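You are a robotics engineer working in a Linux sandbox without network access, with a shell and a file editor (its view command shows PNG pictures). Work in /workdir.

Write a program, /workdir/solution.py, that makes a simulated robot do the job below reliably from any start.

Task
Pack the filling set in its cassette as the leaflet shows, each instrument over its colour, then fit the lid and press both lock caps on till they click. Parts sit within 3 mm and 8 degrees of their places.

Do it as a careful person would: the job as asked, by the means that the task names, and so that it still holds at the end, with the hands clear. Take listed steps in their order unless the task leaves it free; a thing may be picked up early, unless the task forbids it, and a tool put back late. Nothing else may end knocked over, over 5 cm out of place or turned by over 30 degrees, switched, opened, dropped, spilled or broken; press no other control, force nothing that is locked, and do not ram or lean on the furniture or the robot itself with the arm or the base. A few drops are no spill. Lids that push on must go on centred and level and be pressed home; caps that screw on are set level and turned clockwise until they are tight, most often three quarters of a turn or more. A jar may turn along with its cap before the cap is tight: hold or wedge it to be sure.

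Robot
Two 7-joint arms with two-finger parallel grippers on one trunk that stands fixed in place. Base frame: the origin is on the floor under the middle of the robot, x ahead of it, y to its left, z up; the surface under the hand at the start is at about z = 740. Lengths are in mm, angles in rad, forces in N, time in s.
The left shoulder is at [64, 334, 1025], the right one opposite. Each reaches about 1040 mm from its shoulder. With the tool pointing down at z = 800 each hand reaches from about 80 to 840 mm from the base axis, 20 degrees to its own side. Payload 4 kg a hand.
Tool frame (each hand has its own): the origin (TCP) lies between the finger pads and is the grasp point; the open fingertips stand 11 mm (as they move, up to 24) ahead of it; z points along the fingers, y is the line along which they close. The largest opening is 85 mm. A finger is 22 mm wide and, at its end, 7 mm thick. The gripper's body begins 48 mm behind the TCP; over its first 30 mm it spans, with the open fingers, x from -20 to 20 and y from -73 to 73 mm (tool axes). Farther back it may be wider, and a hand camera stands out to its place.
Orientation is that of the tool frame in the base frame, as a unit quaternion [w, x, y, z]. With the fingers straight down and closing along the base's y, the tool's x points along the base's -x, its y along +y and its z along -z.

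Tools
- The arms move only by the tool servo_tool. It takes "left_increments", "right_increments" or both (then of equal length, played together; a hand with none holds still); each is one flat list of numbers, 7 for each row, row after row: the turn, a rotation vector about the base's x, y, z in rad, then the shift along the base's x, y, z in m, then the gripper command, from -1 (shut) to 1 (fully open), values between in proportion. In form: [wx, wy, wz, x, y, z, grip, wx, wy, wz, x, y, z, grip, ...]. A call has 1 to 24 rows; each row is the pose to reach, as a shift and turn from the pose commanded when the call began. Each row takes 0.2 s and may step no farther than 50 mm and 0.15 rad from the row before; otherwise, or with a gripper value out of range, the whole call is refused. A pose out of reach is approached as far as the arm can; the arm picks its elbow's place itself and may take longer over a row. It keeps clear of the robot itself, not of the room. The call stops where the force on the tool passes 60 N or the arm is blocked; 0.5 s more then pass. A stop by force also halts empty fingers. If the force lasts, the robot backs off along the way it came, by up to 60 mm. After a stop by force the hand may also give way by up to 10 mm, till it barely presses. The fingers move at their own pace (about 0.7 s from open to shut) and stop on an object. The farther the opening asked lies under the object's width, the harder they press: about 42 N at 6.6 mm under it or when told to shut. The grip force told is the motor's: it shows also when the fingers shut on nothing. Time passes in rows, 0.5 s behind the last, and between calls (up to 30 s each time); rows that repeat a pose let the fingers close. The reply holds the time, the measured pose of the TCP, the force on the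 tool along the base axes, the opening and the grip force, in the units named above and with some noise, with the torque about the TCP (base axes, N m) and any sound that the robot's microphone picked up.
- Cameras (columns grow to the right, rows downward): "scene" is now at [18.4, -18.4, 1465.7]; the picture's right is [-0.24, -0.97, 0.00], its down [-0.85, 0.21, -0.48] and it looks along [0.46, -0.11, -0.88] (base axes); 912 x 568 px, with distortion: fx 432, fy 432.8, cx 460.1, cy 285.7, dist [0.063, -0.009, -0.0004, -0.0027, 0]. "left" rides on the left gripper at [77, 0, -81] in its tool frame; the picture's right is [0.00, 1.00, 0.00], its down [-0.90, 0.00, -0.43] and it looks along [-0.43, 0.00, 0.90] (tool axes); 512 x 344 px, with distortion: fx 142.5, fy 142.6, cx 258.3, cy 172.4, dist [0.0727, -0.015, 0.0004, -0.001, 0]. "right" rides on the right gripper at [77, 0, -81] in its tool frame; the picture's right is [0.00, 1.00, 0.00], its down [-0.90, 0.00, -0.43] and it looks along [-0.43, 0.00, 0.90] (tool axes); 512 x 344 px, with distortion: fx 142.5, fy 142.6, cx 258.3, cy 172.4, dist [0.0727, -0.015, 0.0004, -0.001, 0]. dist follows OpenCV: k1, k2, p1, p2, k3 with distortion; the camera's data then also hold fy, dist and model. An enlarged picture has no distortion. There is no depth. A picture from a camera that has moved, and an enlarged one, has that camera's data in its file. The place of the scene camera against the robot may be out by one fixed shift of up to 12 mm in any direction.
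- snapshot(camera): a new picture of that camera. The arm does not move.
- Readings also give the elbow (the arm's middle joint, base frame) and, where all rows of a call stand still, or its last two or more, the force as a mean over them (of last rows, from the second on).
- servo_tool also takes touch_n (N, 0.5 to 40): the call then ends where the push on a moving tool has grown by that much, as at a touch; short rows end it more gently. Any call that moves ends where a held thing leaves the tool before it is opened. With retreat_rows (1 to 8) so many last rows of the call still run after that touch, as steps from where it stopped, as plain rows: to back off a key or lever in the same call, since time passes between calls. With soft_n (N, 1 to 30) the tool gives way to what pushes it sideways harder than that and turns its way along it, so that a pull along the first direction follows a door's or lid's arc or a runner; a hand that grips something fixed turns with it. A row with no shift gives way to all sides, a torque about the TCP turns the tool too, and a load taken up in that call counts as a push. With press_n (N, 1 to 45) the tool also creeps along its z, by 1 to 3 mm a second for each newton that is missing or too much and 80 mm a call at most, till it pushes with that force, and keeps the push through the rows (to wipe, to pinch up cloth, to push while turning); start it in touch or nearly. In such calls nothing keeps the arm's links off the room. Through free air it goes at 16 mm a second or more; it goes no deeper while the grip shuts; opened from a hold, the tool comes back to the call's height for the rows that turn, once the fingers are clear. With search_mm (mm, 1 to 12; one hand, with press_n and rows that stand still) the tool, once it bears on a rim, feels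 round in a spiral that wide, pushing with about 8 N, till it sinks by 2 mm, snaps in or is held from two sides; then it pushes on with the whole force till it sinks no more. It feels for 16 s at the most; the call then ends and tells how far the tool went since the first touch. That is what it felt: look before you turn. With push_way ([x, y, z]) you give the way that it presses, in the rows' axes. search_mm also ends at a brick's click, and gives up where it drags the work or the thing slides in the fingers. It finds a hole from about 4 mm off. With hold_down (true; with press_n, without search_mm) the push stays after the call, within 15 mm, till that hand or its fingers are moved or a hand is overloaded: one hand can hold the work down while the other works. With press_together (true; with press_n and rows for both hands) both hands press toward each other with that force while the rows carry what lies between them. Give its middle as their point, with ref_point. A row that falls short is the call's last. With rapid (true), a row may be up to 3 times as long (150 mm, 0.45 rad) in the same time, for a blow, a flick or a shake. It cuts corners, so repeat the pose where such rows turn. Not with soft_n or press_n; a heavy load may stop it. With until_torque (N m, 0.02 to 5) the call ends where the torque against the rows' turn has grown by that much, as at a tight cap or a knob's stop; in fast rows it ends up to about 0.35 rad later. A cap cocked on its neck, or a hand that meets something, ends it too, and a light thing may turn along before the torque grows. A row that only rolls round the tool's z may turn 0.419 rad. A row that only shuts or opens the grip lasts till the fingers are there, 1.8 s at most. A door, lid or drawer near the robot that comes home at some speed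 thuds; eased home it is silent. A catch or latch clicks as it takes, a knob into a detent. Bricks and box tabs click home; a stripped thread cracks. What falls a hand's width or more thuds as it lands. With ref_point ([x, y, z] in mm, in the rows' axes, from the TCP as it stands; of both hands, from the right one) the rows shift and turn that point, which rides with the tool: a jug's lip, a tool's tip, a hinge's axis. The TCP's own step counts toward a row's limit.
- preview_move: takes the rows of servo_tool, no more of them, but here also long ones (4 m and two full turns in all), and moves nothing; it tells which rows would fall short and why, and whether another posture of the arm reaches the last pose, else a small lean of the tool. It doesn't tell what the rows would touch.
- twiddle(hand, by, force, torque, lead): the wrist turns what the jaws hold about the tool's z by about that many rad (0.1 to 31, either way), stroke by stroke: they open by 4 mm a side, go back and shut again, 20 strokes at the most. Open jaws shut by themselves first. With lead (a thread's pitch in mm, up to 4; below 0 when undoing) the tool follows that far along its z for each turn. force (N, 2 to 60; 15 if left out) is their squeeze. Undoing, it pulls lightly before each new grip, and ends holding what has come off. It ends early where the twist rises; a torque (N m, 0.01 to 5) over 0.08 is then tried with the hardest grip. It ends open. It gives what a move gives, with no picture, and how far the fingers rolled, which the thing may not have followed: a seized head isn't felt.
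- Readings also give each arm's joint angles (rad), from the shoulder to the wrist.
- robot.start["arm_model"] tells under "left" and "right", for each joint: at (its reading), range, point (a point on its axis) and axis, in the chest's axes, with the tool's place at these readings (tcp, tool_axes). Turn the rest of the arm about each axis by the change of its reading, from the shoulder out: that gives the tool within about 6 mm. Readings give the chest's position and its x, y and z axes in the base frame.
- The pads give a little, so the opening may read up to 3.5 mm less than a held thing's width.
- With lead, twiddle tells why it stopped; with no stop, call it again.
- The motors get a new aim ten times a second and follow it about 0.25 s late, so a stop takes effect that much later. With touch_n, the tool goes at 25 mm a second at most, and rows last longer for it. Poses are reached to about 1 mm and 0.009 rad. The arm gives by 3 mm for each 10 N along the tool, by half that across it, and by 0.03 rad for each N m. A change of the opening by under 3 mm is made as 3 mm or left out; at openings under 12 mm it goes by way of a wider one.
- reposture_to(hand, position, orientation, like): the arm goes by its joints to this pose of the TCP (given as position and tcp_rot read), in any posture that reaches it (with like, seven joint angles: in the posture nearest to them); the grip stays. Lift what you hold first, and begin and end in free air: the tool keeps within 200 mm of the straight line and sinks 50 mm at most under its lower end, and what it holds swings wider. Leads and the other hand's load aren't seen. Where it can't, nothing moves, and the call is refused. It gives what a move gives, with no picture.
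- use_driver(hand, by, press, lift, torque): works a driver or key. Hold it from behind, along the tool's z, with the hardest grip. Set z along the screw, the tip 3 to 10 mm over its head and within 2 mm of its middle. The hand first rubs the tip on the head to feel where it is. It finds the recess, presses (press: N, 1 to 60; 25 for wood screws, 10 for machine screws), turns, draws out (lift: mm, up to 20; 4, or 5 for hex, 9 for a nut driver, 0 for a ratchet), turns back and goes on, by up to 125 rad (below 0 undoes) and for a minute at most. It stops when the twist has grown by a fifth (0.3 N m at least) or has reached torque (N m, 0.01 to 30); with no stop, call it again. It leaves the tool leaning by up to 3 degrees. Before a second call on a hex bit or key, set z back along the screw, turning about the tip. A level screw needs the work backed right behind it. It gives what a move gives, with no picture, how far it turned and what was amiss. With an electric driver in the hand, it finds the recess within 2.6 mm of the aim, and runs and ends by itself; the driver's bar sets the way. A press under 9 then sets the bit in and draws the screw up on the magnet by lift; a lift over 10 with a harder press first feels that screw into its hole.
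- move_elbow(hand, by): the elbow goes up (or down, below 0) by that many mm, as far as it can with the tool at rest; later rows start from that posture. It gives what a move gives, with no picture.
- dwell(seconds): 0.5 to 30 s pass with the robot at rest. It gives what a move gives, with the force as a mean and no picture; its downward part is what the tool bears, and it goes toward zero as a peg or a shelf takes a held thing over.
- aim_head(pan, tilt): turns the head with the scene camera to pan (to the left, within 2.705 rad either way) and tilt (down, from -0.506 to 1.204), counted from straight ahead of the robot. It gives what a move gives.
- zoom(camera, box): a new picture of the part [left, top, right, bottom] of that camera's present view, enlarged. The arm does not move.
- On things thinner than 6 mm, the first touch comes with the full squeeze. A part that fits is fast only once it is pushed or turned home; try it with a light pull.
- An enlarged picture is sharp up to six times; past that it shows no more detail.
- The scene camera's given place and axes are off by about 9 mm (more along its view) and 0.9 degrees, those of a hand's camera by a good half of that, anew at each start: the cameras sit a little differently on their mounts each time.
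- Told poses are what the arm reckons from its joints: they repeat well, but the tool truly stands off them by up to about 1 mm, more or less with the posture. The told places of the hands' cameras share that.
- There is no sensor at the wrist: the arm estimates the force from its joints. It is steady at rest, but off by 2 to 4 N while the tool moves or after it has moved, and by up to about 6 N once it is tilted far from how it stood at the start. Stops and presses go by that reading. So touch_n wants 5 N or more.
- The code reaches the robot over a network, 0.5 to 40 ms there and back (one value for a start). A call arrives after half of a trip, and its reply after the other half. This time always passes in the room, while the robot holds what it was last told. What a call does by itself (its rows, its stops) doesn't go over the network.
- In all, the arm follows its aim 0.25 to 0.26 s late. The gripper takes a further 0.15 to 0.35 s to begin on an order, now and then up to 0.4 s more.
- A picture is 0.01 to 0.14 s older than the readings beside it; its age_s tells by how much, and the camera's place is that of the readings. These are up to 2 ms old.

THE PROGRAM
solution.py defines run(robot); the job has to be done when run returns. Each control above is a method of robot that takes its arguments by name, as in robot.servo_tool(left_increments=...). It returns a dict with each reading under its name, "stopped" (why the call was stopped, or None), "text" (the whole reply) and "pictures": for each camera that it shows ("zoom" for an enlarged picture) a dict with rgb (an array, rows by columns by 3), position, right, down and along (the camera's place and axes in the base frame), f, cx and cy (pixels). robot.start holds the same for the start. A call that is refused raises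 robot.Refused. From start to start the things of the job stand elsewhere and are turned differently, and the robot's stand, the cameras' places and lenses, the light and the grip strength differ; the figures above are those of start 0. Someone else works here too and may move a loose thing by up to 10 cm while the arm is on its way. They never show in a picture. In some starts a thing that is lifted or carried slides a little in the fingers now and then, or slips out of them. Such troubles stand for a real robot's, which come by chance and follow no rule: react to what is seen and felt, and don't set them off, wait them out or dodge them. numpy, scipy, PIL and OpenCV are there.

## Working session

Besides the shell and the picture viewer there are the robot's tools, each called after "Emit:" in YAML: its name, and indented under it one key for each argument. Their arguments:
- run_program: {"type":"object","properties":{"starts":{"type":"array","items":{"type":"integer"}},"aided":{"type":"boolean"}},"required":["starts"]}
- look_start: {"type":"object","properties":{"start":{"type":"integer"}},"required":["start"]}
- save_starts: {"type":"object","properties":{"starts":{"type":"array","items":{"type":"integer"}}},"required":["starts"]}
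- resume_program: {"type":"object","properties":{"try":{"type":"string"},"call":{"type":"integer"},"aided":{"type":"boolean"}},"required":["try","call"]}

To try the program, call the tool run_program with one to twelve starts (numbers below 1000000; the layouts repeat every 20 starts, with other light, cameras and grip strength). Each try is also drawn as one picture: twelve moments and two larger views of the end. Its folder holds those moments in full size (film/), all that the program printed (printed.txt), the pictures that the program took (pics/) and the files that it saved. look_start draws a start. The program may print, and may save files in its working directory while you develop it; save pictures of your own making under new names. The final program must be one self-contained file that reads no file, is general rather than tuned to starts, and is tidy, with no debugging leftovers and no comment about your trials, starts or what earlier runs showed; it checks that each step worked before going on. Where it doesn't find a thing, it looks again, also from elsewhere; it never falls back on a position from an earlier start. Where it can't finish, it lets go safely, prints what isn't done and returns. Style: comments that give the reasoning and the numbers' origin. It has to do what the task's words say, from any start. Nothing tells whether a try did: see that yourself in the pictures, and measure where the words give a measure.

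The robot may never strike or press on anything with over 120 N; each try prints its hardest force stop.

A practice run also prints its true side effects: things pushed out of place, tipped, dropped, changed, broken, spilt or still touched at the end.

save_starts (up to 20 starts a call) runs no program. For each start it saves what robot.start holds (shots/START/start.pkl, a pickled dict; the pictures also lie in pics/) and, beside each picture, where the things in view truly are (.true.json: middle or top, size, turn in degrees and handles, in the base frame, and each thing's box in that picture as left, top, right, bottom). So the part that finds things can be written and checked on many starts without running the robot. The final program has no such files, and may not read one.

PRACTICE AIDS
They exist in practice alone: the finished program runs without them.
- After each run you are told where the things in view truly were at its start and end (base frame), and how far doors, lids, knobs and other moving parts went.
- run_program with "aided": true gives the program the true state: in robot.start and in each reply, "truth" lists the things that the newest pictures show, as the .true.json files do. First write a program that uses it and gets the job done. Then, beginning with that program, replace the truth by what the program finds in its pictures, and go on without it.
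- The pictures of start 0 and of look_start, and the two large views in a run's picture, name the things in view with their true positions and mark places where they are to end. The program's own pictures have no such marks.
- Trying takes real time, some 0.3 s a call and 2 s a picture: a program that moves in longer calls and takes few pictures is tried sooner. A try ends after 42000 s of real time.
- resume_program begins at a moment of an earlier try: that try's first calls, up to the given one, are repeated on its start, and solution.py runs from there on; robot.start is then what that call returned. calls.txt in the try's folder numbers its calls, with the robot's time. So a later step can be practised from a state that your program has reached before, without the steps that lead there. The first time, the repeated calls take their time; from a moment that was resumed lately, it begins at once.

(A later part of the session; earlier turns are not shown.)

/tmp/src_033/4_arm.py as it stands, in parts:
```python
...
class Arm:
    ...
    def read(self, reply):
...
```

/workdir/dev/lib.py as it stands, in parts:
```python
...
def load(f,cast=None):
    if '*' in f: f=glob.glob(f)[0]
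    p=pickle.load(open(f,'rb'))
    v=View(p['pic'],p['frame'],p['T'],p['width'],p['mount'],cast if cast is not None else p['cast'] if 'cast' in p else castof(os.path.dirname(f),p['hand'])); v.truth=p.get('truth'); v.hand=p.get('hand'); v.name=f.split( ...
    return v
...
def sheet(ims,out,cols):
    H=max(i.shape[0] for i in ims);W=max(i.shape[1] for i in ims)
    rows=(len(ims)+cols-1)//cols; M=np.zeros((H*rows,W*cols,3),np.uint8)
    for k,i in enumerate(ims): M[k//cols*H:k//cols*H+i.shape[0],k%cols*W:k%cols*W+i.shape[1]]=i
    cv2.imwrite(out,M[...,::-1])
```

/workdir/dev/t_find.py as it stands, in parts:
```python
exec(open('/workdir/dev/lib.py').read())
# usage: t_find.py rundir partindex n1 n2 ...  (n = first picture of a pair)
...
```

```bash
cd /workdir; cat src/2_parts.py; cat dev/lib.py; ls runs/034_start160/0{66,67,68,69,70,71,72,73}*; ls runs/034_start176/0{64,65,66,67,68,69,70,71}*
```

```text
# ---------------------------------------------------------------- the set
# Sizes were measured in the hand cameras' pictures, and the seats read from the leaflet. A part's own
# frame has its origin under its middle, and x along its length.

FLOOR, RIM, PIN_Y, TABLE = 2.5, 30.0, 111.0, -10.0
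COLOURS = ("red", "orange", "yellow", "green", "blue", "purple")
FIELD_X = -75 + 24 * np.arange(6)


def over_cassette(places):
    return np.all(np.abs(places) < [95, 100], axis=-1)


def cassette_shape():
    """The floor with its colour fields and slots, four walls, and two tabs that carry the lock pins."""
    solids = [box((-93, 93), (-98, 98), (0, FLOOR))]
    for side in (1, -1):
        solids += [box((side * 92.5, side * 95), (-100, 100), (0, RIM)),
                   box((-95, 95), (side * 97.5, side * 100), (0, RIM)),
                   box((-12, 12), (side * 99, side * 122), (RIM - 2.5, RIM)),
                   np.vstack([level(circle(4, 0, side * PIN_Y), RIM, 39),
                              level(circle(2.2, 0, side * PIN_Y), 42)])]
    fields = [level(rectangle(x, 0, 16, 56), FLOOR) for x in FIELD_X]
    slots = [level(rectangle(x, side * y, 21.7, 3.7), FLOOR)
             for x in (-70, -35, 0, 35) for y in (60, 72, 84) for side in (1, -1)]
    return Shape(solids, fields, slots, pitch=7)


def rack_shape():
    """A bar with five whole teeth and two half ones; the notches between them are 24 apart."""
    solids = [box((-72.9, 72.9), (-6, 6), (0, 8))]
    for x in (-48, -24, 0, 24, 48):
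        solids.append(np.vstack([level(rectangle(x, 0, 13.8, 12), 7, 16), level(rectangle(x, 0, 9.8, 12), 19)]))
    for side in (1, -1):
        solids.append(np.vstack([box((side * 65.1, side * 73), (-6, 6), (0, 16)),
                                 box((side * 67.1, side * 73), (-6, 6), [19])]))
    return Shape(solids)


def instrument_shape(colour):
    """The handle's middle is the origin; the only tip of a single-ended instrument is at +x."""
    solids = [np.vstack([level(circle(4.8), -51, 51), level(circle(3), -57, 57)]), level(circle(1), 56, 65)]
    if colour in ("green", "blue", "purple"):
        solids.append(level(circle(1), -56, -65))
    solids = [corners[:, [2, 0, 1]] for corners in solids]
    if colour == "red":
        solids.append(level(circle(9.5, 74), -1, 1))
    return Shape(solids)


def holder_shape():
    """A block with bevelled edges, and five burs standing in it."""
    sides, top = rectangle(0, 0, 40, 15.5), rectangle(0, 0, 38, 14.5)
    ends, top_ends = rectangle(0, 0, 37.5, 18), rectangle(0, 0, 36.5, 16)
    block = np.vstack([level(np.vstack([sides, ends]), 0, 13), level(np.vstack([top, top_ends]), 14)])
    burs = [np.vstack([level(circle(0.8, x), 13), level(circle(1.3, x), 22), [[x, 0, 25]]]) for x in range(-14, 15, 7)]
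    return Shape([block, *burs], pitch=2)


def lid_shape():
    """A slotted plate with a handle, and two tabs whose holes go over the pins."""
    solids = [box((-100, 100), (-95, 95), (0, 3)), box((-27, 27), (-6, 6), (2, 21)),
              box((99, 122), (-12, 12), (0, 3)), box((-99, -122), (-12, 12), (0, 3))]
    slots = [level(rectangle(x, side * y, 3.8, 22), 3) for x in range(-84, 85, 12) for y in (14, 42, 70)
             for side in (1, -1) if y > 14 or abs(x) >= 48]
    return Shape(solids, slots=slots, pitch=11)


def bulge(radius, depth, low, high):
    """A disc with a rounded edge, which stands out by that depth half way up."""
    return np.vstack([level(circle(radius - depth + depth * np.sin(t)), low + (high - low) * (1 - np.cos(t)) / 2)
                      for t in np.linspace(0, np.pi, 9)])


CASSETTE, RACK, HOLDER, LID = cassette_shape(), rack_shape(), holder_shape(), lid_shape()
CARD = Shape([box((-18, 18), (-0.9, 0.9), (0, 24))], pitch=2)
POT = Shape([level(circle(11), 4.2, 24), bulge(11, 2, 0, 4)], slots=[level(circle(8.5), 24)])
CAP = Shape([level(circle(9), 0, 10), bulge(9, 1.8, 10, 15)])

# What stays on the board when the card and the instruments are gone, in their frames.
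CARD_STAND = Shape([box((-23, 23), (-5, 5), (0, 8))])
CRADLE = Shape([box((x - 4, x + 4), (-9, 9), (-13, 1)) for x in (-40, 40)])

# The low rims round the seats, taken as solid blocks.
RIMS = Shape([level(outline, FLOOR, 7) for outline in (
    rectangle(-15, -42, 150, 16), rectangle(-15, 42, 150, 16), rectangle(77, 56, 22, 44),
    rectangle(77, -6, 8, 44), circle(13, 77, -64))])

# The cassette is nested on the board, so its frame also places the board and what stands behind it.
BOARD = np.array([[-218, -340], [102, 340]])  # two opposite corners
BENCH = np.array([[-272, -430], [120, 430]])  # the table, from its front edge to the leaflet
FURNITURE = Shape([box(*BOARD.T, (TABLE, 0)), box((BENCH[0, 0], 400), (-600, 600), (TABLE - 30, TABLE)),
                   np.vstack([box((118, 400), (-600, 600), [TABLE]), box((250, 400), (-600, 600), [255])]),  # leaflet
                   box((118, 400), (230, 600), (TABLE, 80))], pitch=10)  # linen tub

# The tool's pose in the part's frame. A penalty of 1 weighs as much as leaning the tool by 10 degrees.
Hold = namedtuple("Hold", "tool width penalty")


def holds(width, pinch, depths, leans=range(-30, 31, 10), rolls=(0,), about=0, penalty=0.0):
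    """Ways to pinch a part at that point, the fingertips reaching past it by a depth (the best first).

    The pads stay flat on the part when the tool leans about the line along which they close.
    """
    return [Hold(shift(pinch) @ turn(Z, about) @ turn(X, roll) @ turn(Y, lean) @ turn(Z, flip) @ DOWN
                 @ shift(0, 0, depth - fingertip(width)), width, penalty + depths.index(depth))
            for depth, lean, roll, flip in itertools.product(depths, leans, rolls, (0, 180))]


def lying(shape, turned):
    """The pose of a shape that is turned so and lowered onto a surface, with its middle over the origin."""
    pose = turned @ shift(-shape.middle)
    return shift(0, 0, -apply(pose, shape.corners)[:, 2].min()) @ pose


def tipped(shape, axis, degrees=90):
    return [lying(shape, turn(axis, way * degrees)) for way in (1, -1)]


@dataclass(eq=False)
class Part:
    name: str
    shape: Shape
    colour: str
    seat: np.ndarray
    holds: list
    rests: tuple = (SAME,)  # the ways in which it can lie on a flat surface
    props: tuple = ()  # the ways in which it may be propped at the start
    slants: tuple = ()  # the turns from a rest with which it may land on something after a fall
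    spins: tuple = (0, 180)  # the turns about its own z that make no difference to the packing
    axis: np.ndarray = None  # about which it is round
    stand: Shape = None  # what holds it at the start
    leeway: float = 2.2  # how high it may be felt over its seat; caught on a rim it stands 3.3 or more
    pose: np.ndarray = None
    home: np.ndarray = None  # its pose in its stand
    packed: bool = False

    def middle(self, pose):
        return apply(pose, self.shape.middle)

    def levelled(self, pose):
        """The same pose of a round part, rolled about its axis till its y is level."""
        if self.axis is None:
            return pose
        up = Z @ pose[:3, :3]
        if self.axis is X:
            return pose @ turn(X, -np.degrees(np.arctan2(up[1], up[2])))
        return pose @ turn(Z, 180 + np.degrees(np.arctan2(up[1], up[0])) if up[2] < 0.999 else -yaw(pose))

    def unspun(self, pose, like):
        """The same pose of a round part, rolled about its axis till it is nearest to the other one."""
        if self.axis is None:
            return pose
        return pose @ turn(self.axis, rotation_between(pose, like) @ pose[:3, :3] @ self.axis)

    def apart(self, first, second):
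        """How far two poses of the part differ, in mm and in degrees."""
        if self.axis is None:
            turned = min(np.linalg.norm(rotation_between(first @ turn(Z, spin), second)) for spin in self.spins)
        else:
            turned = angle(first[:3, :3] @ self.axis, second[:3, :3] @ self.axis)
        return np.linalg.norm(self.middle(first) - self.middle(second)), turned


def filling_set():
    """The parts in the leaflet's order. The instruments and the card keep the way round that they have."""
    along_y, any_spin, steep, rolls = turn(Z, -90), range(0, 360, 30), range(-90, 91, 15), (-23, -11, 0, 11, 23)
    lengthwise = [turn(Y, degrees) for degrees in (-21, -14, -7, 7, 14, 21)]
    all_round = [turn(apply(turn(Z, way), Y), degrees) for way in range(0, 360, 45) for degrees in (7, 14)]

    # A rack that is hemmed in, or lies on its side, is taken by three teeth, with a corner of each pad in a notch.
    ways = (holds(12, 14 * Z, [6]) + holds(19, 9.5 * Z, [4], [0], (-90, 90))
            + holds(61.8, 1.4 * Z, [-10.5], (-45, 45), about=90)
            + [hold for y in (-13, 13) for hold in holds(61.8, (0, y, 13), [4], [0], about=90, penalty=4)])
    racks = [Part("notched rack", RACK, "grey", shift(-15, y, FLOOR), ways, [SAME, *tipped(RACK, X)],
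                  slants=[*lengthwise, turn(X, 30), turn(X, -30)]) for y in (-42, 42)]

    # The tool rolls round a handle to keep its knuckles off the walls, and the racks' notches guide the handle
    # down from 6 high. An instrument that has fallen may be free only near one end.
    ways = holds(9, 0 * X, [5], (-15, 0, 15), rolls) + holds(9, 0 * X, [3], (-15, 0, 15), rolls, penalty=3)
    ways += [hold for x in (-40, -20, 20, 40) for hold in holds(9, x * X, [3], [0], rolls, penalty=5)]
    instruments = [Part(colour + " instrument", instrument_shape(colour), colour, shift(x, 0, 15.5) @ along_y, ways,
                        rests=[shift(0, 0, 4.7)], props=[shift(0, 0, 13)], slants=lengthwise, spins=[0], axis=X,
                        stand=CRADLE, leeway=6) for colour, x in zip(COLOURS, FIELD_X)]

    # The card is taken by its faces, and only by the top third, which stays above its rails and the pot.
    card = Part("card", CARD, "grey", shift(77, -6, FLOOR) @ along_y, holds(1.8, 21 * Z, [2.5]),
                spins=[0], stand=CARD_STAND)
    # A round part that has rolled against something leaves room for the fingers only at its two ends.
    ways = holds(22, 14 * Z, [5, 3], range(0, 181, 15)) + holds(24, 12 * Z, [2, -3], (0, 15), [90], penalty=2)
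    pot = Part("pot", POT, "grey", shift(77, -64, FLOOR), ways, [SAME, *tipped(POT, Y)],
               props=tipped(POT, Y, 32), spins=any_spin, axis=Z)  # it can lean like that on the board's edge
    holder = Part("bur holder", HOLDER, "pink", shift(77, 56, FLOOR) @ along_y,
                  holds(40, 11 * Z, [4, 1.5], steep, about=90) + holds(18, 11 * Z, [4, 1.5]),
                  [SAME, *tipped(HOLDER, X)])
    lid = Part("lid", LID, "grey", shift(0, 0, RIM) @ along_y, holds(12, 13 * Z, [7]), slants=all_round)
    # A cap is narrower than the pads, so beside a wall or the board's edge it is taken off their middle.
    ways = holds(18, 9 * Z, [5, 3], range(0, 181, 15)) + holds(15, 7.5 * Z, [2, -3], (0, 15), [90], penalty=2)
    ways += [hold for x in (-6, 6) for hold in holds(18, (x, 0, 9), [3], (0, 15), penalty=4)]
    caps = [Part("lock cap", CAP, "grey", shift(0, y, 35), ways, [SAME, *tipped(CAP, Y)], spins=any_spin, axis=Z,
                 leeway=5) for y in (-PIN_Y, PIN_Y)]  # a cap first rests on the pin's bead
    return [*racks, *instruments, card, pot, holder], lid, caps


import glob,pickle,os,time,sys
from collections import defaultdict
exec(''.join(open(f).read() for f in sorted(glob.glob('/workdir/src/[0-9]_*.py'))))
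np.set_printoptions(precision=2,suppress=True,linewidth=200)
@lru_cache(None)
def castof(d,hand):
    V=[load(f,np.ones(3)) for f in sorted(glob.glob(d+'/*calibrate.pkl'))]; V=[v for v in V if v.hand==hand]
    return colour_cast(V) if V else np.ones(3)
def load(f,cast=None):
    if '*' in f: f=glob.glob(f)[0]
    p=pickle.load(open(f,'rb'))
    v=View(p['pic'],p['frame'],p['T'],p['width'],p['mount'],cast if cast is not None else p['cast'] if 'cast' in p else castof(os.path.dirname(f),p['hand'])); v.truth=p.get('truth'); v.hand=p.get('hand'); v.name=f.split('start')[-1][:-4]; v.p=p
    return v
def fmt(p): return 'None' if p is None else f"({p[0,3]:.1f},{p[1,3]:.1f},{p[2,3]:.1f}|{yaw(p):.0f} t{angle(p[:3,2],Z):.0f})"
def newjob():
    j=Job.__new__(Job); j.contents,j.lid,j.caps=filling_set(); j.parts=[*j.contents,j.lid,*j.caps]; j.fixtures=[(FURNITURE,SAME),(CASSETTE,SAME),(RIMS,SAME)]; j.begun=False; return j
def jobat(v):
    j=newjob()
    for p,q,k in zip(j.parts,v.p['poses'],v.p['packed']): p.pose,p.packed=q,k
    for f in v.p['fixtures'][3:]: j.fixtures.append((CRADLE if f[2,3]>3 else CARD_STAND,f))
    return j
def trueof(part,views):
    key=part.colour+' handled' if 'instr' in part.name else part.name; out={}
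    for v in views:
        for t in v.truth:
            if key in t['name']: out[tuple(t['centre'])]=(np.array(t['centre'])-v.p['C'],t['yaw'],t['tilt'])
    return list(out.values())
def draw(v,items,k=2,im=None):
    if im is None: im=cv2.resize(v.rgb,None,fx=k,fy=k,interpolation=cv2.INTER_CUBIC); im=(255*(im/255.)**.75).astype(np.uint8)
    for shape,pose,*col in items:
        i=shape.seen_from(apply(inverse(pose),v.eye)); P=apply(pose,shape.points[i]); T=shape.tangents[i]@pose[:3,:3].T*shape.lengths[i,None]*.25
        for a,b in zip(v.project(P-T),v.project(P+T)):
            if max(abs(a).max(),abs(b).max())<3000: cv2.line(im,tuple(((a+.5)*k*16-8).astype(int).tolist()),tuple(((b+.5)*k*16-8).astype(int).tolist()),col[0] if col else (255,0,0),1,cv2.LINE_AA,4)
    cv2.putText(im,v.name,(3,14),0,0.5,(255,255,0),1)
    return im
def crop(v,items,point,mm=30,out=240,label=''):
    k=out/(2*mm*v.scale(point)); im=draw(v,items,k); c=((v.project(point)+.5)*k).astype(int)
    im=cv2.copyMakeBorder(im,out,out,out,out,cv2.BORDER_CONSTANT); c=np.clip(c,-out//2,np.array(im.shape[1::-1])-out*5//2+out)+out
    im=im[c[1]-out//2:c[1]+out//2,c[0]-out//2:c[0]+out//2].copy(); cv2.putText(im,label or v.name,(3,14),0,0.45,(255,255,0),1); return im
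def sheet(ims,out,cols):
    H=max(i.shape[0] for i in ims);W=max(i.shape[1] for i in ims)
    rows=(len(ims)+cols-1)//cols; M=np.zeros((H*rows,W*cols,3),np.uint8)
    for k,i in enumerate(ims): M[k//cols*H:k//cols*H+i.shape[0],k%cols*W:k%cols*W+i.shape[1]]=i
    cv2.imwrite(out,M[...,::-1])
runs/034_start160/066_sight_lid.pkl
runs/034_start160/067_sight_lid.pkl
runs/034_start160/068_inspect.pkl
runs/034_start160/069_inspect.pkl
runs/034_start160/070_sight_lid.pkl
runs/034_start160/071_sight_lid.pkl
runs/034_start160/072_inspect.pkl
runs/034_start160/073_inspect.pkl
runs/034_start176/064_sight_lid.pkl
runs/034_start176/065_sight_lid.pkl
runs/034_start176/066_inspect.pkl
runs/034_start176/067_inspect.pkl
runs/034_start176/068_sight_lid.pkl
runs/034_start176/069_sight_lid.pkl
runs/034_start176/070_inspect.pkl
runs/034_start176/071_inspect.pkl
```

```bash
cd /workdir; cat > /tmp/a.py <<'E'
exec(open('/workdir/dev/lib.py').read())
ims=[]
for f in ['034_start160/066*','034_start160/069*','034_start160/070*','034_start176/064*','034_start176/067*','034_start176/068*']:
    v=load('runs/'+f); im=cv2.resize(v.rgb,(660,444),interpolation=cv2.INTER_CUBIC); cv2.putText(im,v.name,(3,14),0,0.5,(255,255,0),1); ims.append(im)
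sheet(ims,'/tmp/o.png',3)
E
OMP_NUM_THREADS=1 python /tmp/a.py
```

```text
(no output)
```

View /tmp/o.png

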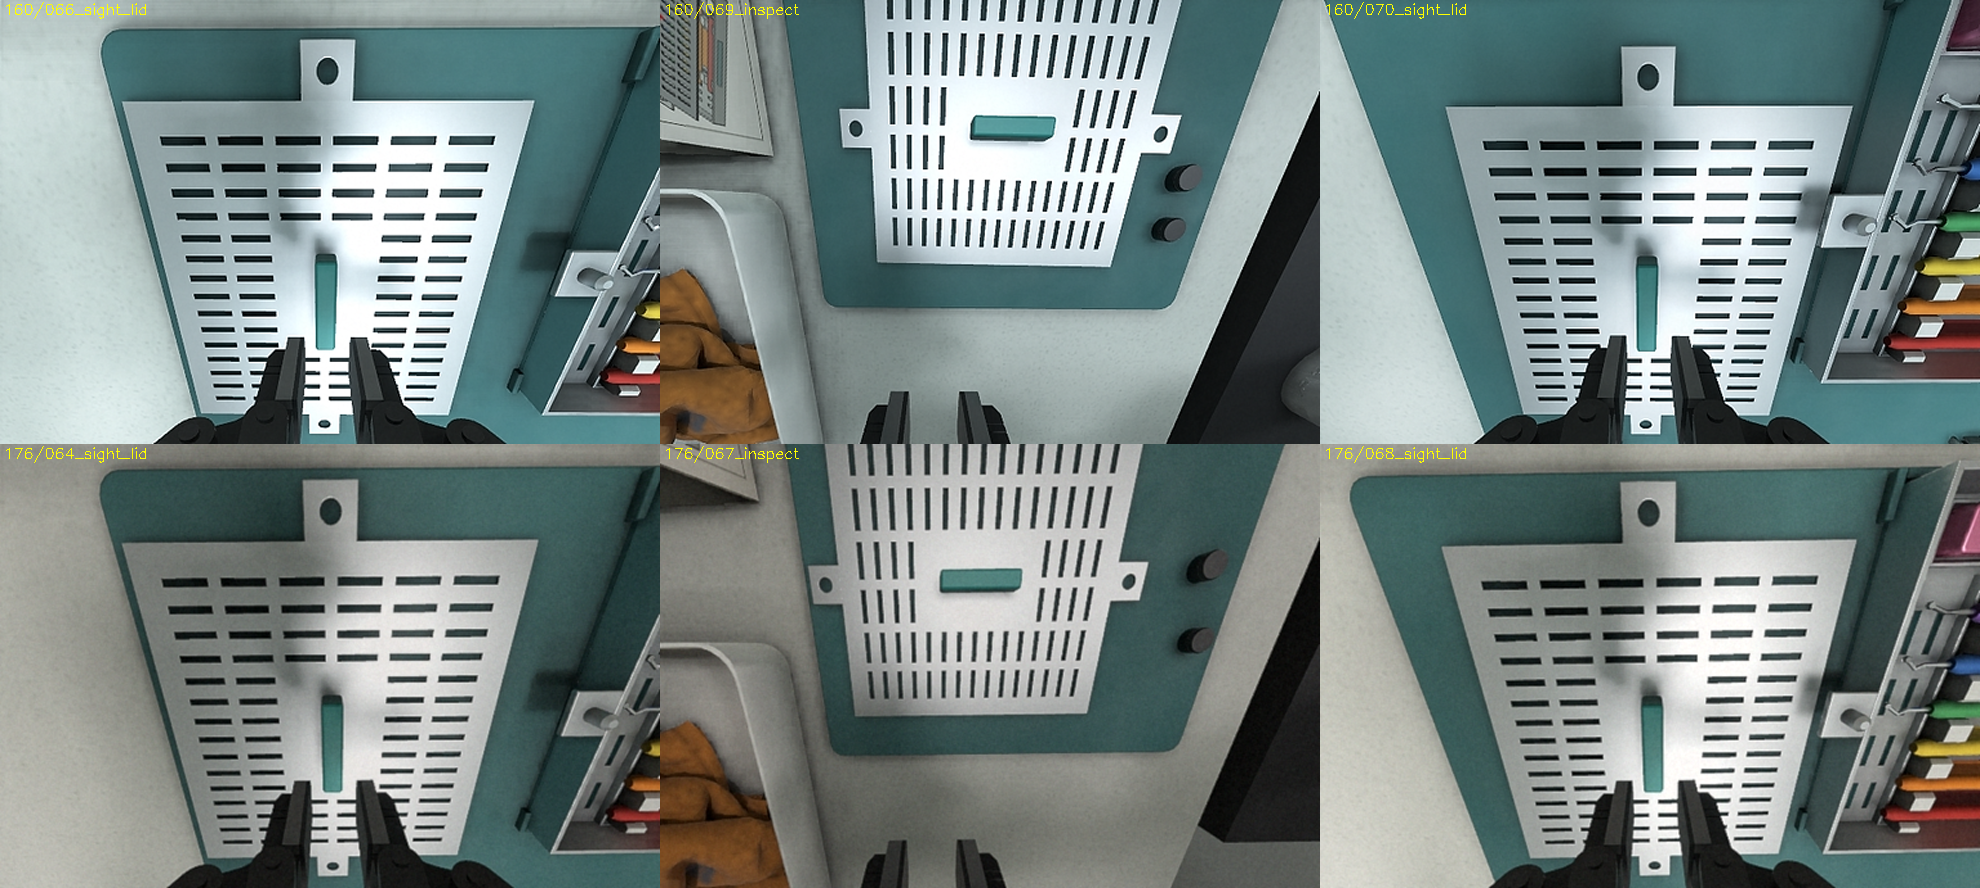

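```bash
cd /workdir; n=$(grep -n "plan bur" runs/034_start165/log.txt | head -1 | cut -d: -f1); sed -n "$((n-1)),\$p" runs/034_start165/log.txt | cut -c1-220 | head -60
```

```text
[ 505  596.0] packed pot (76.8,-64.3,2.5|0.0 t0)
[ 506  596.0] plan bur holder right (-133.4,-64.8,0.0|90.0 t0) (77.0,56.0,2.5|90.0 t0) w 40 lean 0 0
[ 508  599.9]    follow #63 0.74 (-133.4,-64.8,0.0|90.0 t0) -> (-133.8,-65.3,0.0|89.5 t0)
[ 510  602.1]    follow #64 0.80 (-133.8,-65.3,0.0|89.5 t0) -> (-133.8,-65.4,0.0|89.8 t0)
[ 512  606.0]    grip 0 40.0 24.4
[ 514  609.1]    ! servo_tool stopped in row 5 (right hand): the held thing left the tool; the commanded pose is now the measured one ['stopped in row 5 (right hand): the held thing left the tool; the commanded pose is n
[ 514  609.1]    MOVE FAILED [-60.01 -35.15  -0.34] [-0.11  0.46 -0.03] [0.901, 0.929, 0.55, 1.162, -0.471, 1.178, -0.349]
[ 514  609.1] LOWER FAILED bur holder 2.4
[ 515  610.4]    grip 43.5 44.0 0.1
[ 522  618.1] inspect [16.8  20.81  0.  ] () right
[ 526  626.2] inspect [-34.54 -11.7   27.  ] (np.float64(47.80350850198276),) right
[ 526  626.2]    spot #68 bur holder ['0.36(-33.7,-12.6,20.0|89.8 t0)', '0.34(-29.1,-11.6,11.5|90.2 t90)']
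[ 533  642.0] inspect [-70.  70.   0.] () left
[ 540  657.3] inspect [-70. -70.   0.] () right
[ 544  666.7] inspect [-42.3  -12.42  27.  ] (np.float64(47.80350850198276),) right
[ 544  666.7]    spot #74 bur holder ['0.39(-33.6,-12.7,20.0|90.3 t0)', '0.26(-29.4,-11.7,11.5|90.0 t90)']
[ 551  684.2] inspect [-70. 250.   0.] () left
[ 558  693.7] inspect [ -70. -250.    0.] () right
[ 561  699.0] end 2018s
```

```bash
cd /workdir; n=$(grep -n "plan notched" runs/034_start166/log.txt | head -1 | cut -d: -f1); sed -n "$((n-1)),\$p" runs/034_start166/log.txt | grep -v "feel " | cut -c1-200 | head -90
```

```text
[  87  123.3] survey [('notc', '(-135.9,54.7,0.0|90.0 t0)'), ('notc', '(-185.8,54.7,0.0|90.0 t0)'), ('red ', '(-114.6,-242.0,13.0|-90.0 t0)'), ('oran', '(-24.6,-241.5,13.0|-90.0 t0)'), ('yell', '(65.0
[  88  123.3] plan notched rack right (-135.9,54.7,0.0|-90.0 t0) (-15.0,-42.0,2.5|180.0 t0) w 12 lean 0 0
[  91  157.0]    follow #18 0.77 (-135.9,54.7,0.0|-90.0 t0) -> (-135.9,54.6,0.0|-90.0 t0)
[  93  159.1]    follow #19 0.77 (-135.9,54.6,0.0|-90.0 t0) -> (-135.6,54.6,0.0|-90.0 t0)
[  95  162.4]    grip 0 11.6 43.4
[  99  167.8]      inhand 0.51 [1.1, 0.4, 0.5, 0.6, -0.3, -0.2] slid 0.58 [1.8, 0.5, 0.1, 1.3, 0.2, -0.3]
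[  99  167.8]    follow #20 0.76 (0.0,0.0,0.0|-0.0 t0) -> (-1.3,-0.4,0.0|0.0 t0)
[ 100  169.3]      held (-15.5,-41.7,60.2|179.8 t0) [-15.5 -41.7  64.2] 11.6 []
[ 135  199.8]    grip 15.5 15.3 0.1
[ 138  202.2]    follow #21 0.66 (-15.0,-42.0,2.5|180.0 t0) -> (-15.6,-42.2,2.5|179.7 t0)
[ 138  202.2] packed notched rack (-15.6,-42.2,2.5|179.7 t0)
[ 139  202.2] plan notched rack right (-185.8,54.7,0.0|-90.0 t0) (-15.0,42.0,2.5|180.0 t0) w 12 lean 0 0
[ 142  206.6]    follow #22 0.09 (-185.8,54.7,0.0|-90.0 t0) -> (-185.8,54.8,0.0|-89.8 t0)
[ 143  208.0] TAKE FAILED notched rack
[ 147  210.8] inspect [-185.78   54.71    0.  ] () right
[ 147  210.8]    spot #24 notched rack ['0.64(-114.7,52.9,0.0|95.1 t0)', '0.53(-112.6,29.1,0.0|95.0 t0)']
[ 147  210.8] FIND notched rack (-114.7,52.9,0.0|95.1 t0) []
[ 148  210.8] plan notched rack right (-114.7,52.9,0.0|95.1 t0) (-15.0,42.0,2.5|180.0 t0) w 61.8 lean 0 0
[ 151  226.4]    follow #25 0.77 (-114.7,52.9,0.0|95.1 t0) -> (-114.7,52.3,0.0|95.1 t0)
[ 153  228.7]    follow #26 0.74 (-114.7,52.3,0.0|95.1 t0) -> (-115.0,52.5,0.0|95.2 t0)
[ 155  232.6]    grip 0 59.2 42.9
[ 159  237.8]      inhand 0.33 [0.0, -0.0, -0.2, -0.3, -0.2, 0.0] slid 0.43 [-1.3, 0.2, 2.3, 3.1, -0.8, 1.9]
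[ 159  237.8]    follow #27 0.77 (0.0,0.0,0.0|-0.0 t0) -> (1.5,-0.6,0.0|-0.0 t0)
[ 160  239.3]      held (-15.7,41.7,59.6|179.9 t1) [-15.7  41.8  63.6] 59.2 []
[ 289  353.4] LOWER FAILED notched rack 59.2
[ 302  368.9]    grip 65.3 65.9 0.1
[ 309  376.6] inspect [-115.16   52.58    0.  ] () right
[ 309  376.6]    spot #29 notched rack ['0.63(-115.1,53.3,0.0|95.4 t0)', '0.54(-112.9,29.4,0.0|95.4 t0)']
[ 309  376.6] FIND notched rack (-115.1,53.3,0.0|95.4 t0) []
[ 310  376.6] plan notched rack right (-115.1,53.3,0.0|95.4 t0) (-15.0,42.0,2.5|180.0 t0) w 61.8 lean 0 0
[ 313  394.1]    follow #30 0.77 (-115.1,53.3,0.0|95.4 t0) -> (-115.4,52.7,0.0|95.4 t0)
[ 315  396.4]    follow #31 0.74 (-115.4,52.7,0.0|95.4 t0) -> (-115.5,52.8,0.0|95.4 t0)
[ 317  400.2]    grip 0 59.2 43.4
[ 321  405.4]      inhand 0.32 [-1.0, 0.0, -0.4, 0.5, -0.0, 0.2] slid 0.65 [-5.3, 1.5, 7.1, -0.1, 1.1, -0.0]
[ 321  405.4]    follow #32 0.77 (0.0,0.0,0.0|-0.0 t0) -> (-0.1,-0.3,0.0|0.0 t0)
[ 322  406.9]      held (-15.0,43.0,59.8|-179.8 t0) [-15.   43.   63.8] 59.2 []
[ 448  518.7] LOWER FAILED notched rack 59.2
[ 461  535.3]    grip 65.3 65.9 0.6
[ 468  542.8] inspect [-115.44   53.1     0.  ] () right
[ 468  542.8]    spot #34 notched rack ['0.64(-116.9,53.5,0.0|95.8 t0)', '0.55(-114.5,29.7,0.0|95.8 t0)']
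[ 468  542.8] FIND notched rack (-116.9,53.5,0.0|95.8 t0) []
[ 469  542.8] plan notched rack right (-116.9,53.5,0.0|95.8 t0) (-15.0,42.0,2.5|180.0 t0) w 61.8 lean 0 0
[ 472  560.2]    follow #35 0.78 (-116.9,53.5,0.0|95.8 t0) -> (-116.8,53.0,0.0|95.8 t0)
[ 474  562.5]    follow #36 0.74 (-116.8,53.0,0.0|95.8 t0) -> (-117.4,53.0,0.0|95.8 t0)
[ 476  566.6]    grip 0 59.2 43.6
[ 480  571.9]      inhand 0.33 [0.4, -0.3, -0.0, 0.1, -0.2, 0.0] slid 0.62 [-3.4, 1.7, 7.4, -0.1, 1.3, -0.1]
[ 480  571.9]    follow #37 0.76 (0.0,0.0,0.0|-0.0 t0) -> (0.1,0.1,0.0|-0.0 t0)
[ 481  573.4]      held (-15.1,41.6,59.8|-179.8 t0) [-15.1  41.6  63.8] 59.2 []
[ 612  686.9] LOWER FAILED notched rack 59.2
[ 624  701.5]    grip 65.3 65.9 0.1
[ 631  709.0] inspect [-117.03   52.82    0.  ] () right
[ 631  709.0]    spot #39 notched rack ['0.61(-116.6,52.7,0.0|96.0 t0)', '0.53(-114.1,28.9,0.0|96.0 t0)']
[ 631  709.0] FIND notched rack (-116.6,52.7,0.0|96.0 t0) []
[ 632  709.0] plan notched rack right (-116.6,52.7,0.0|96.0 t0) (-15.0,42.0,2.5|180.0 t0) w 61.8 lean 0 0
[ 635  724.8]    follow #40 0.77 (-116.6,52.7,0.0|96.0 t0) -> (-116.7,52.0,0.0|96.1 t0)
[ 637  727.1]    follow #41 0.73 (-116.7,52.0,0.0|96.1 t0) -> (-116.7,52.0,0.0|96.0 t0)
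[ 639  731.2]    grip 0 59.2 43.6
[ 643  736.4]      inhand 0.33 [-0.5, 0.1, -0.2, 0.2, -0.1, 0.1] slid 0.34 [-1.0, 0.4, 0.5, 0.4, -1.7, 0.2]
[ 643  736.4]    follow #42 0.78 (0.0,0.0,0.0|-0.0 t0) -> (0.1,-0.0,0.0|0.1 t0)
[ 644  737.8]      held (-15.0,42.4,59.0|-179.9 t0) [-15.   42.4  63. ] 59.2 []
[ 777  853.0] LOWER FAILED notched rack 59.2
[ 789  867.7]    grip 65.3 65.9 0.0
[ 796  875.1] inspect [-116.43   52.13    0.  ] () right
[ 796  875.1]    spot #44 notched rack ['0.64(-116.9,51.8,0.0|96.2 t0)', '0.55(-114.3,28.0,0.0|96.2 t0)']
[ 796  875.1] FIND notched rack (-116.9,51.8,0.0|96.2 t0) []
[ 797  875.1] plan notched rack right (-116.9,51.8,0.0|96.2 t0) (-15.0,42.0,2.5|180.0 t0) w 61.8 lean 0 0
[ 800  890.5]    follow #45 0.76 (-116.9,51.8,0.0|96.2 t0) -> (-117.1,51.4,0.0|96.2 t0)
[ 802  892.7]    follow #46 0.73 (-117.1,51.4,0.0|96.2 t0) -> (-117.1,51.3,0.0|96.3 t0)
[ 804  897.0]    grip 0 59.2 42.5
[ 808  902.1]      inhand 0.33 [-0.2, -0.2, -0.1, 0.2, -0.1, 0.2] slid 0.64 [-4.1, 1.5, 7.3, -0.2, 1.3, 0.0]
[ 808  902.1]    follow #47 0.77 (0.0,0.0,0.0|-0.0 t0) -> (-0.1,-0.1,0.0|-0.0 t0)
[ 809  903.6]      held (-14.5,42.4,60.1|-179.8 t0) [-14.5  42.4  64.1] 59.2 []
[ 943 1021.1] LOWER FAILED notched rack 59.2
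[ 956 1036.4]    grip 65.3 65.2 0.0
[ 963 1043.9] inspect [-117.05   51.6     0.  ] () right
[ 963 1043.9]    spot #49 notched rack ['0.62(-116.8,51.9,0.0|96.3 t0)', '0.52(-114.2,28.1,0.0|96.2 t0)']
[ 963 1043.9] FIND notched rack (-116.8,51.9,0.0|96.3 t0) []
[ 964 1043.9] plan notched rack right (-116.8,51.9,0.0|96.3 t0) (-15.0,42.0,2.5|180.0 t0) w 61.8 lean 0 0
[ 967 1060.1]    follow #50 0.78 (-116.8,51.9,0.0|96.3 t0) -> (-116.9,51.2,0.0|96.2 t0)
[ 969 1062.4]    follow #51 0.75 (-116.9,51.2,0.0|96.2 t0) -> (-117.0,51.0,0.0|96.2 t0)
[ 971 1066.5]    grip 0 59.2 37.8
[ 975 1071.8]      inhand 0.32 [-0.2, -0.1, -0.0, -0.0, -0.1, 0.2] slid 0.63 [-4.0, 1.6, 7.0, -0.1, 0.6, 0.3]
[ 975 1071.8]    follow #52 0.78 (0.0,0.0,0.0|-0.0 t0) -> (0.3,0.2,0.0|-0.0 t0)
[ 976 1073.3]      held (-15.4,41.8,59.5|-179.8 t0) [-15.4  41.7  63.5] 59.2 []
[1108 1188.0] LOWER FAILED notched rack 59.2
[1121 1203.7]    grip 65.3 65.2 0.0
[1128 1211.2] inspect [-116.55   50.72    0.  ] () right
[1128 1211.2]    spot #54 notched rack ['0.66(-117.3,51.1,0.0|96.6 t0)', '0.55(-114.5,27.3,0.0|96.6 t0)']
[1128 1211.2] FIND notched rack (-117.3,51.1,0.0|96.6 t0) []
[1129 1211.2] plan notched rack right (-117.3,51.1,0.0|96.6 t0) (-15.0,42.0,2.5|180.0 t0) w 61.8 lean 0 0
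```

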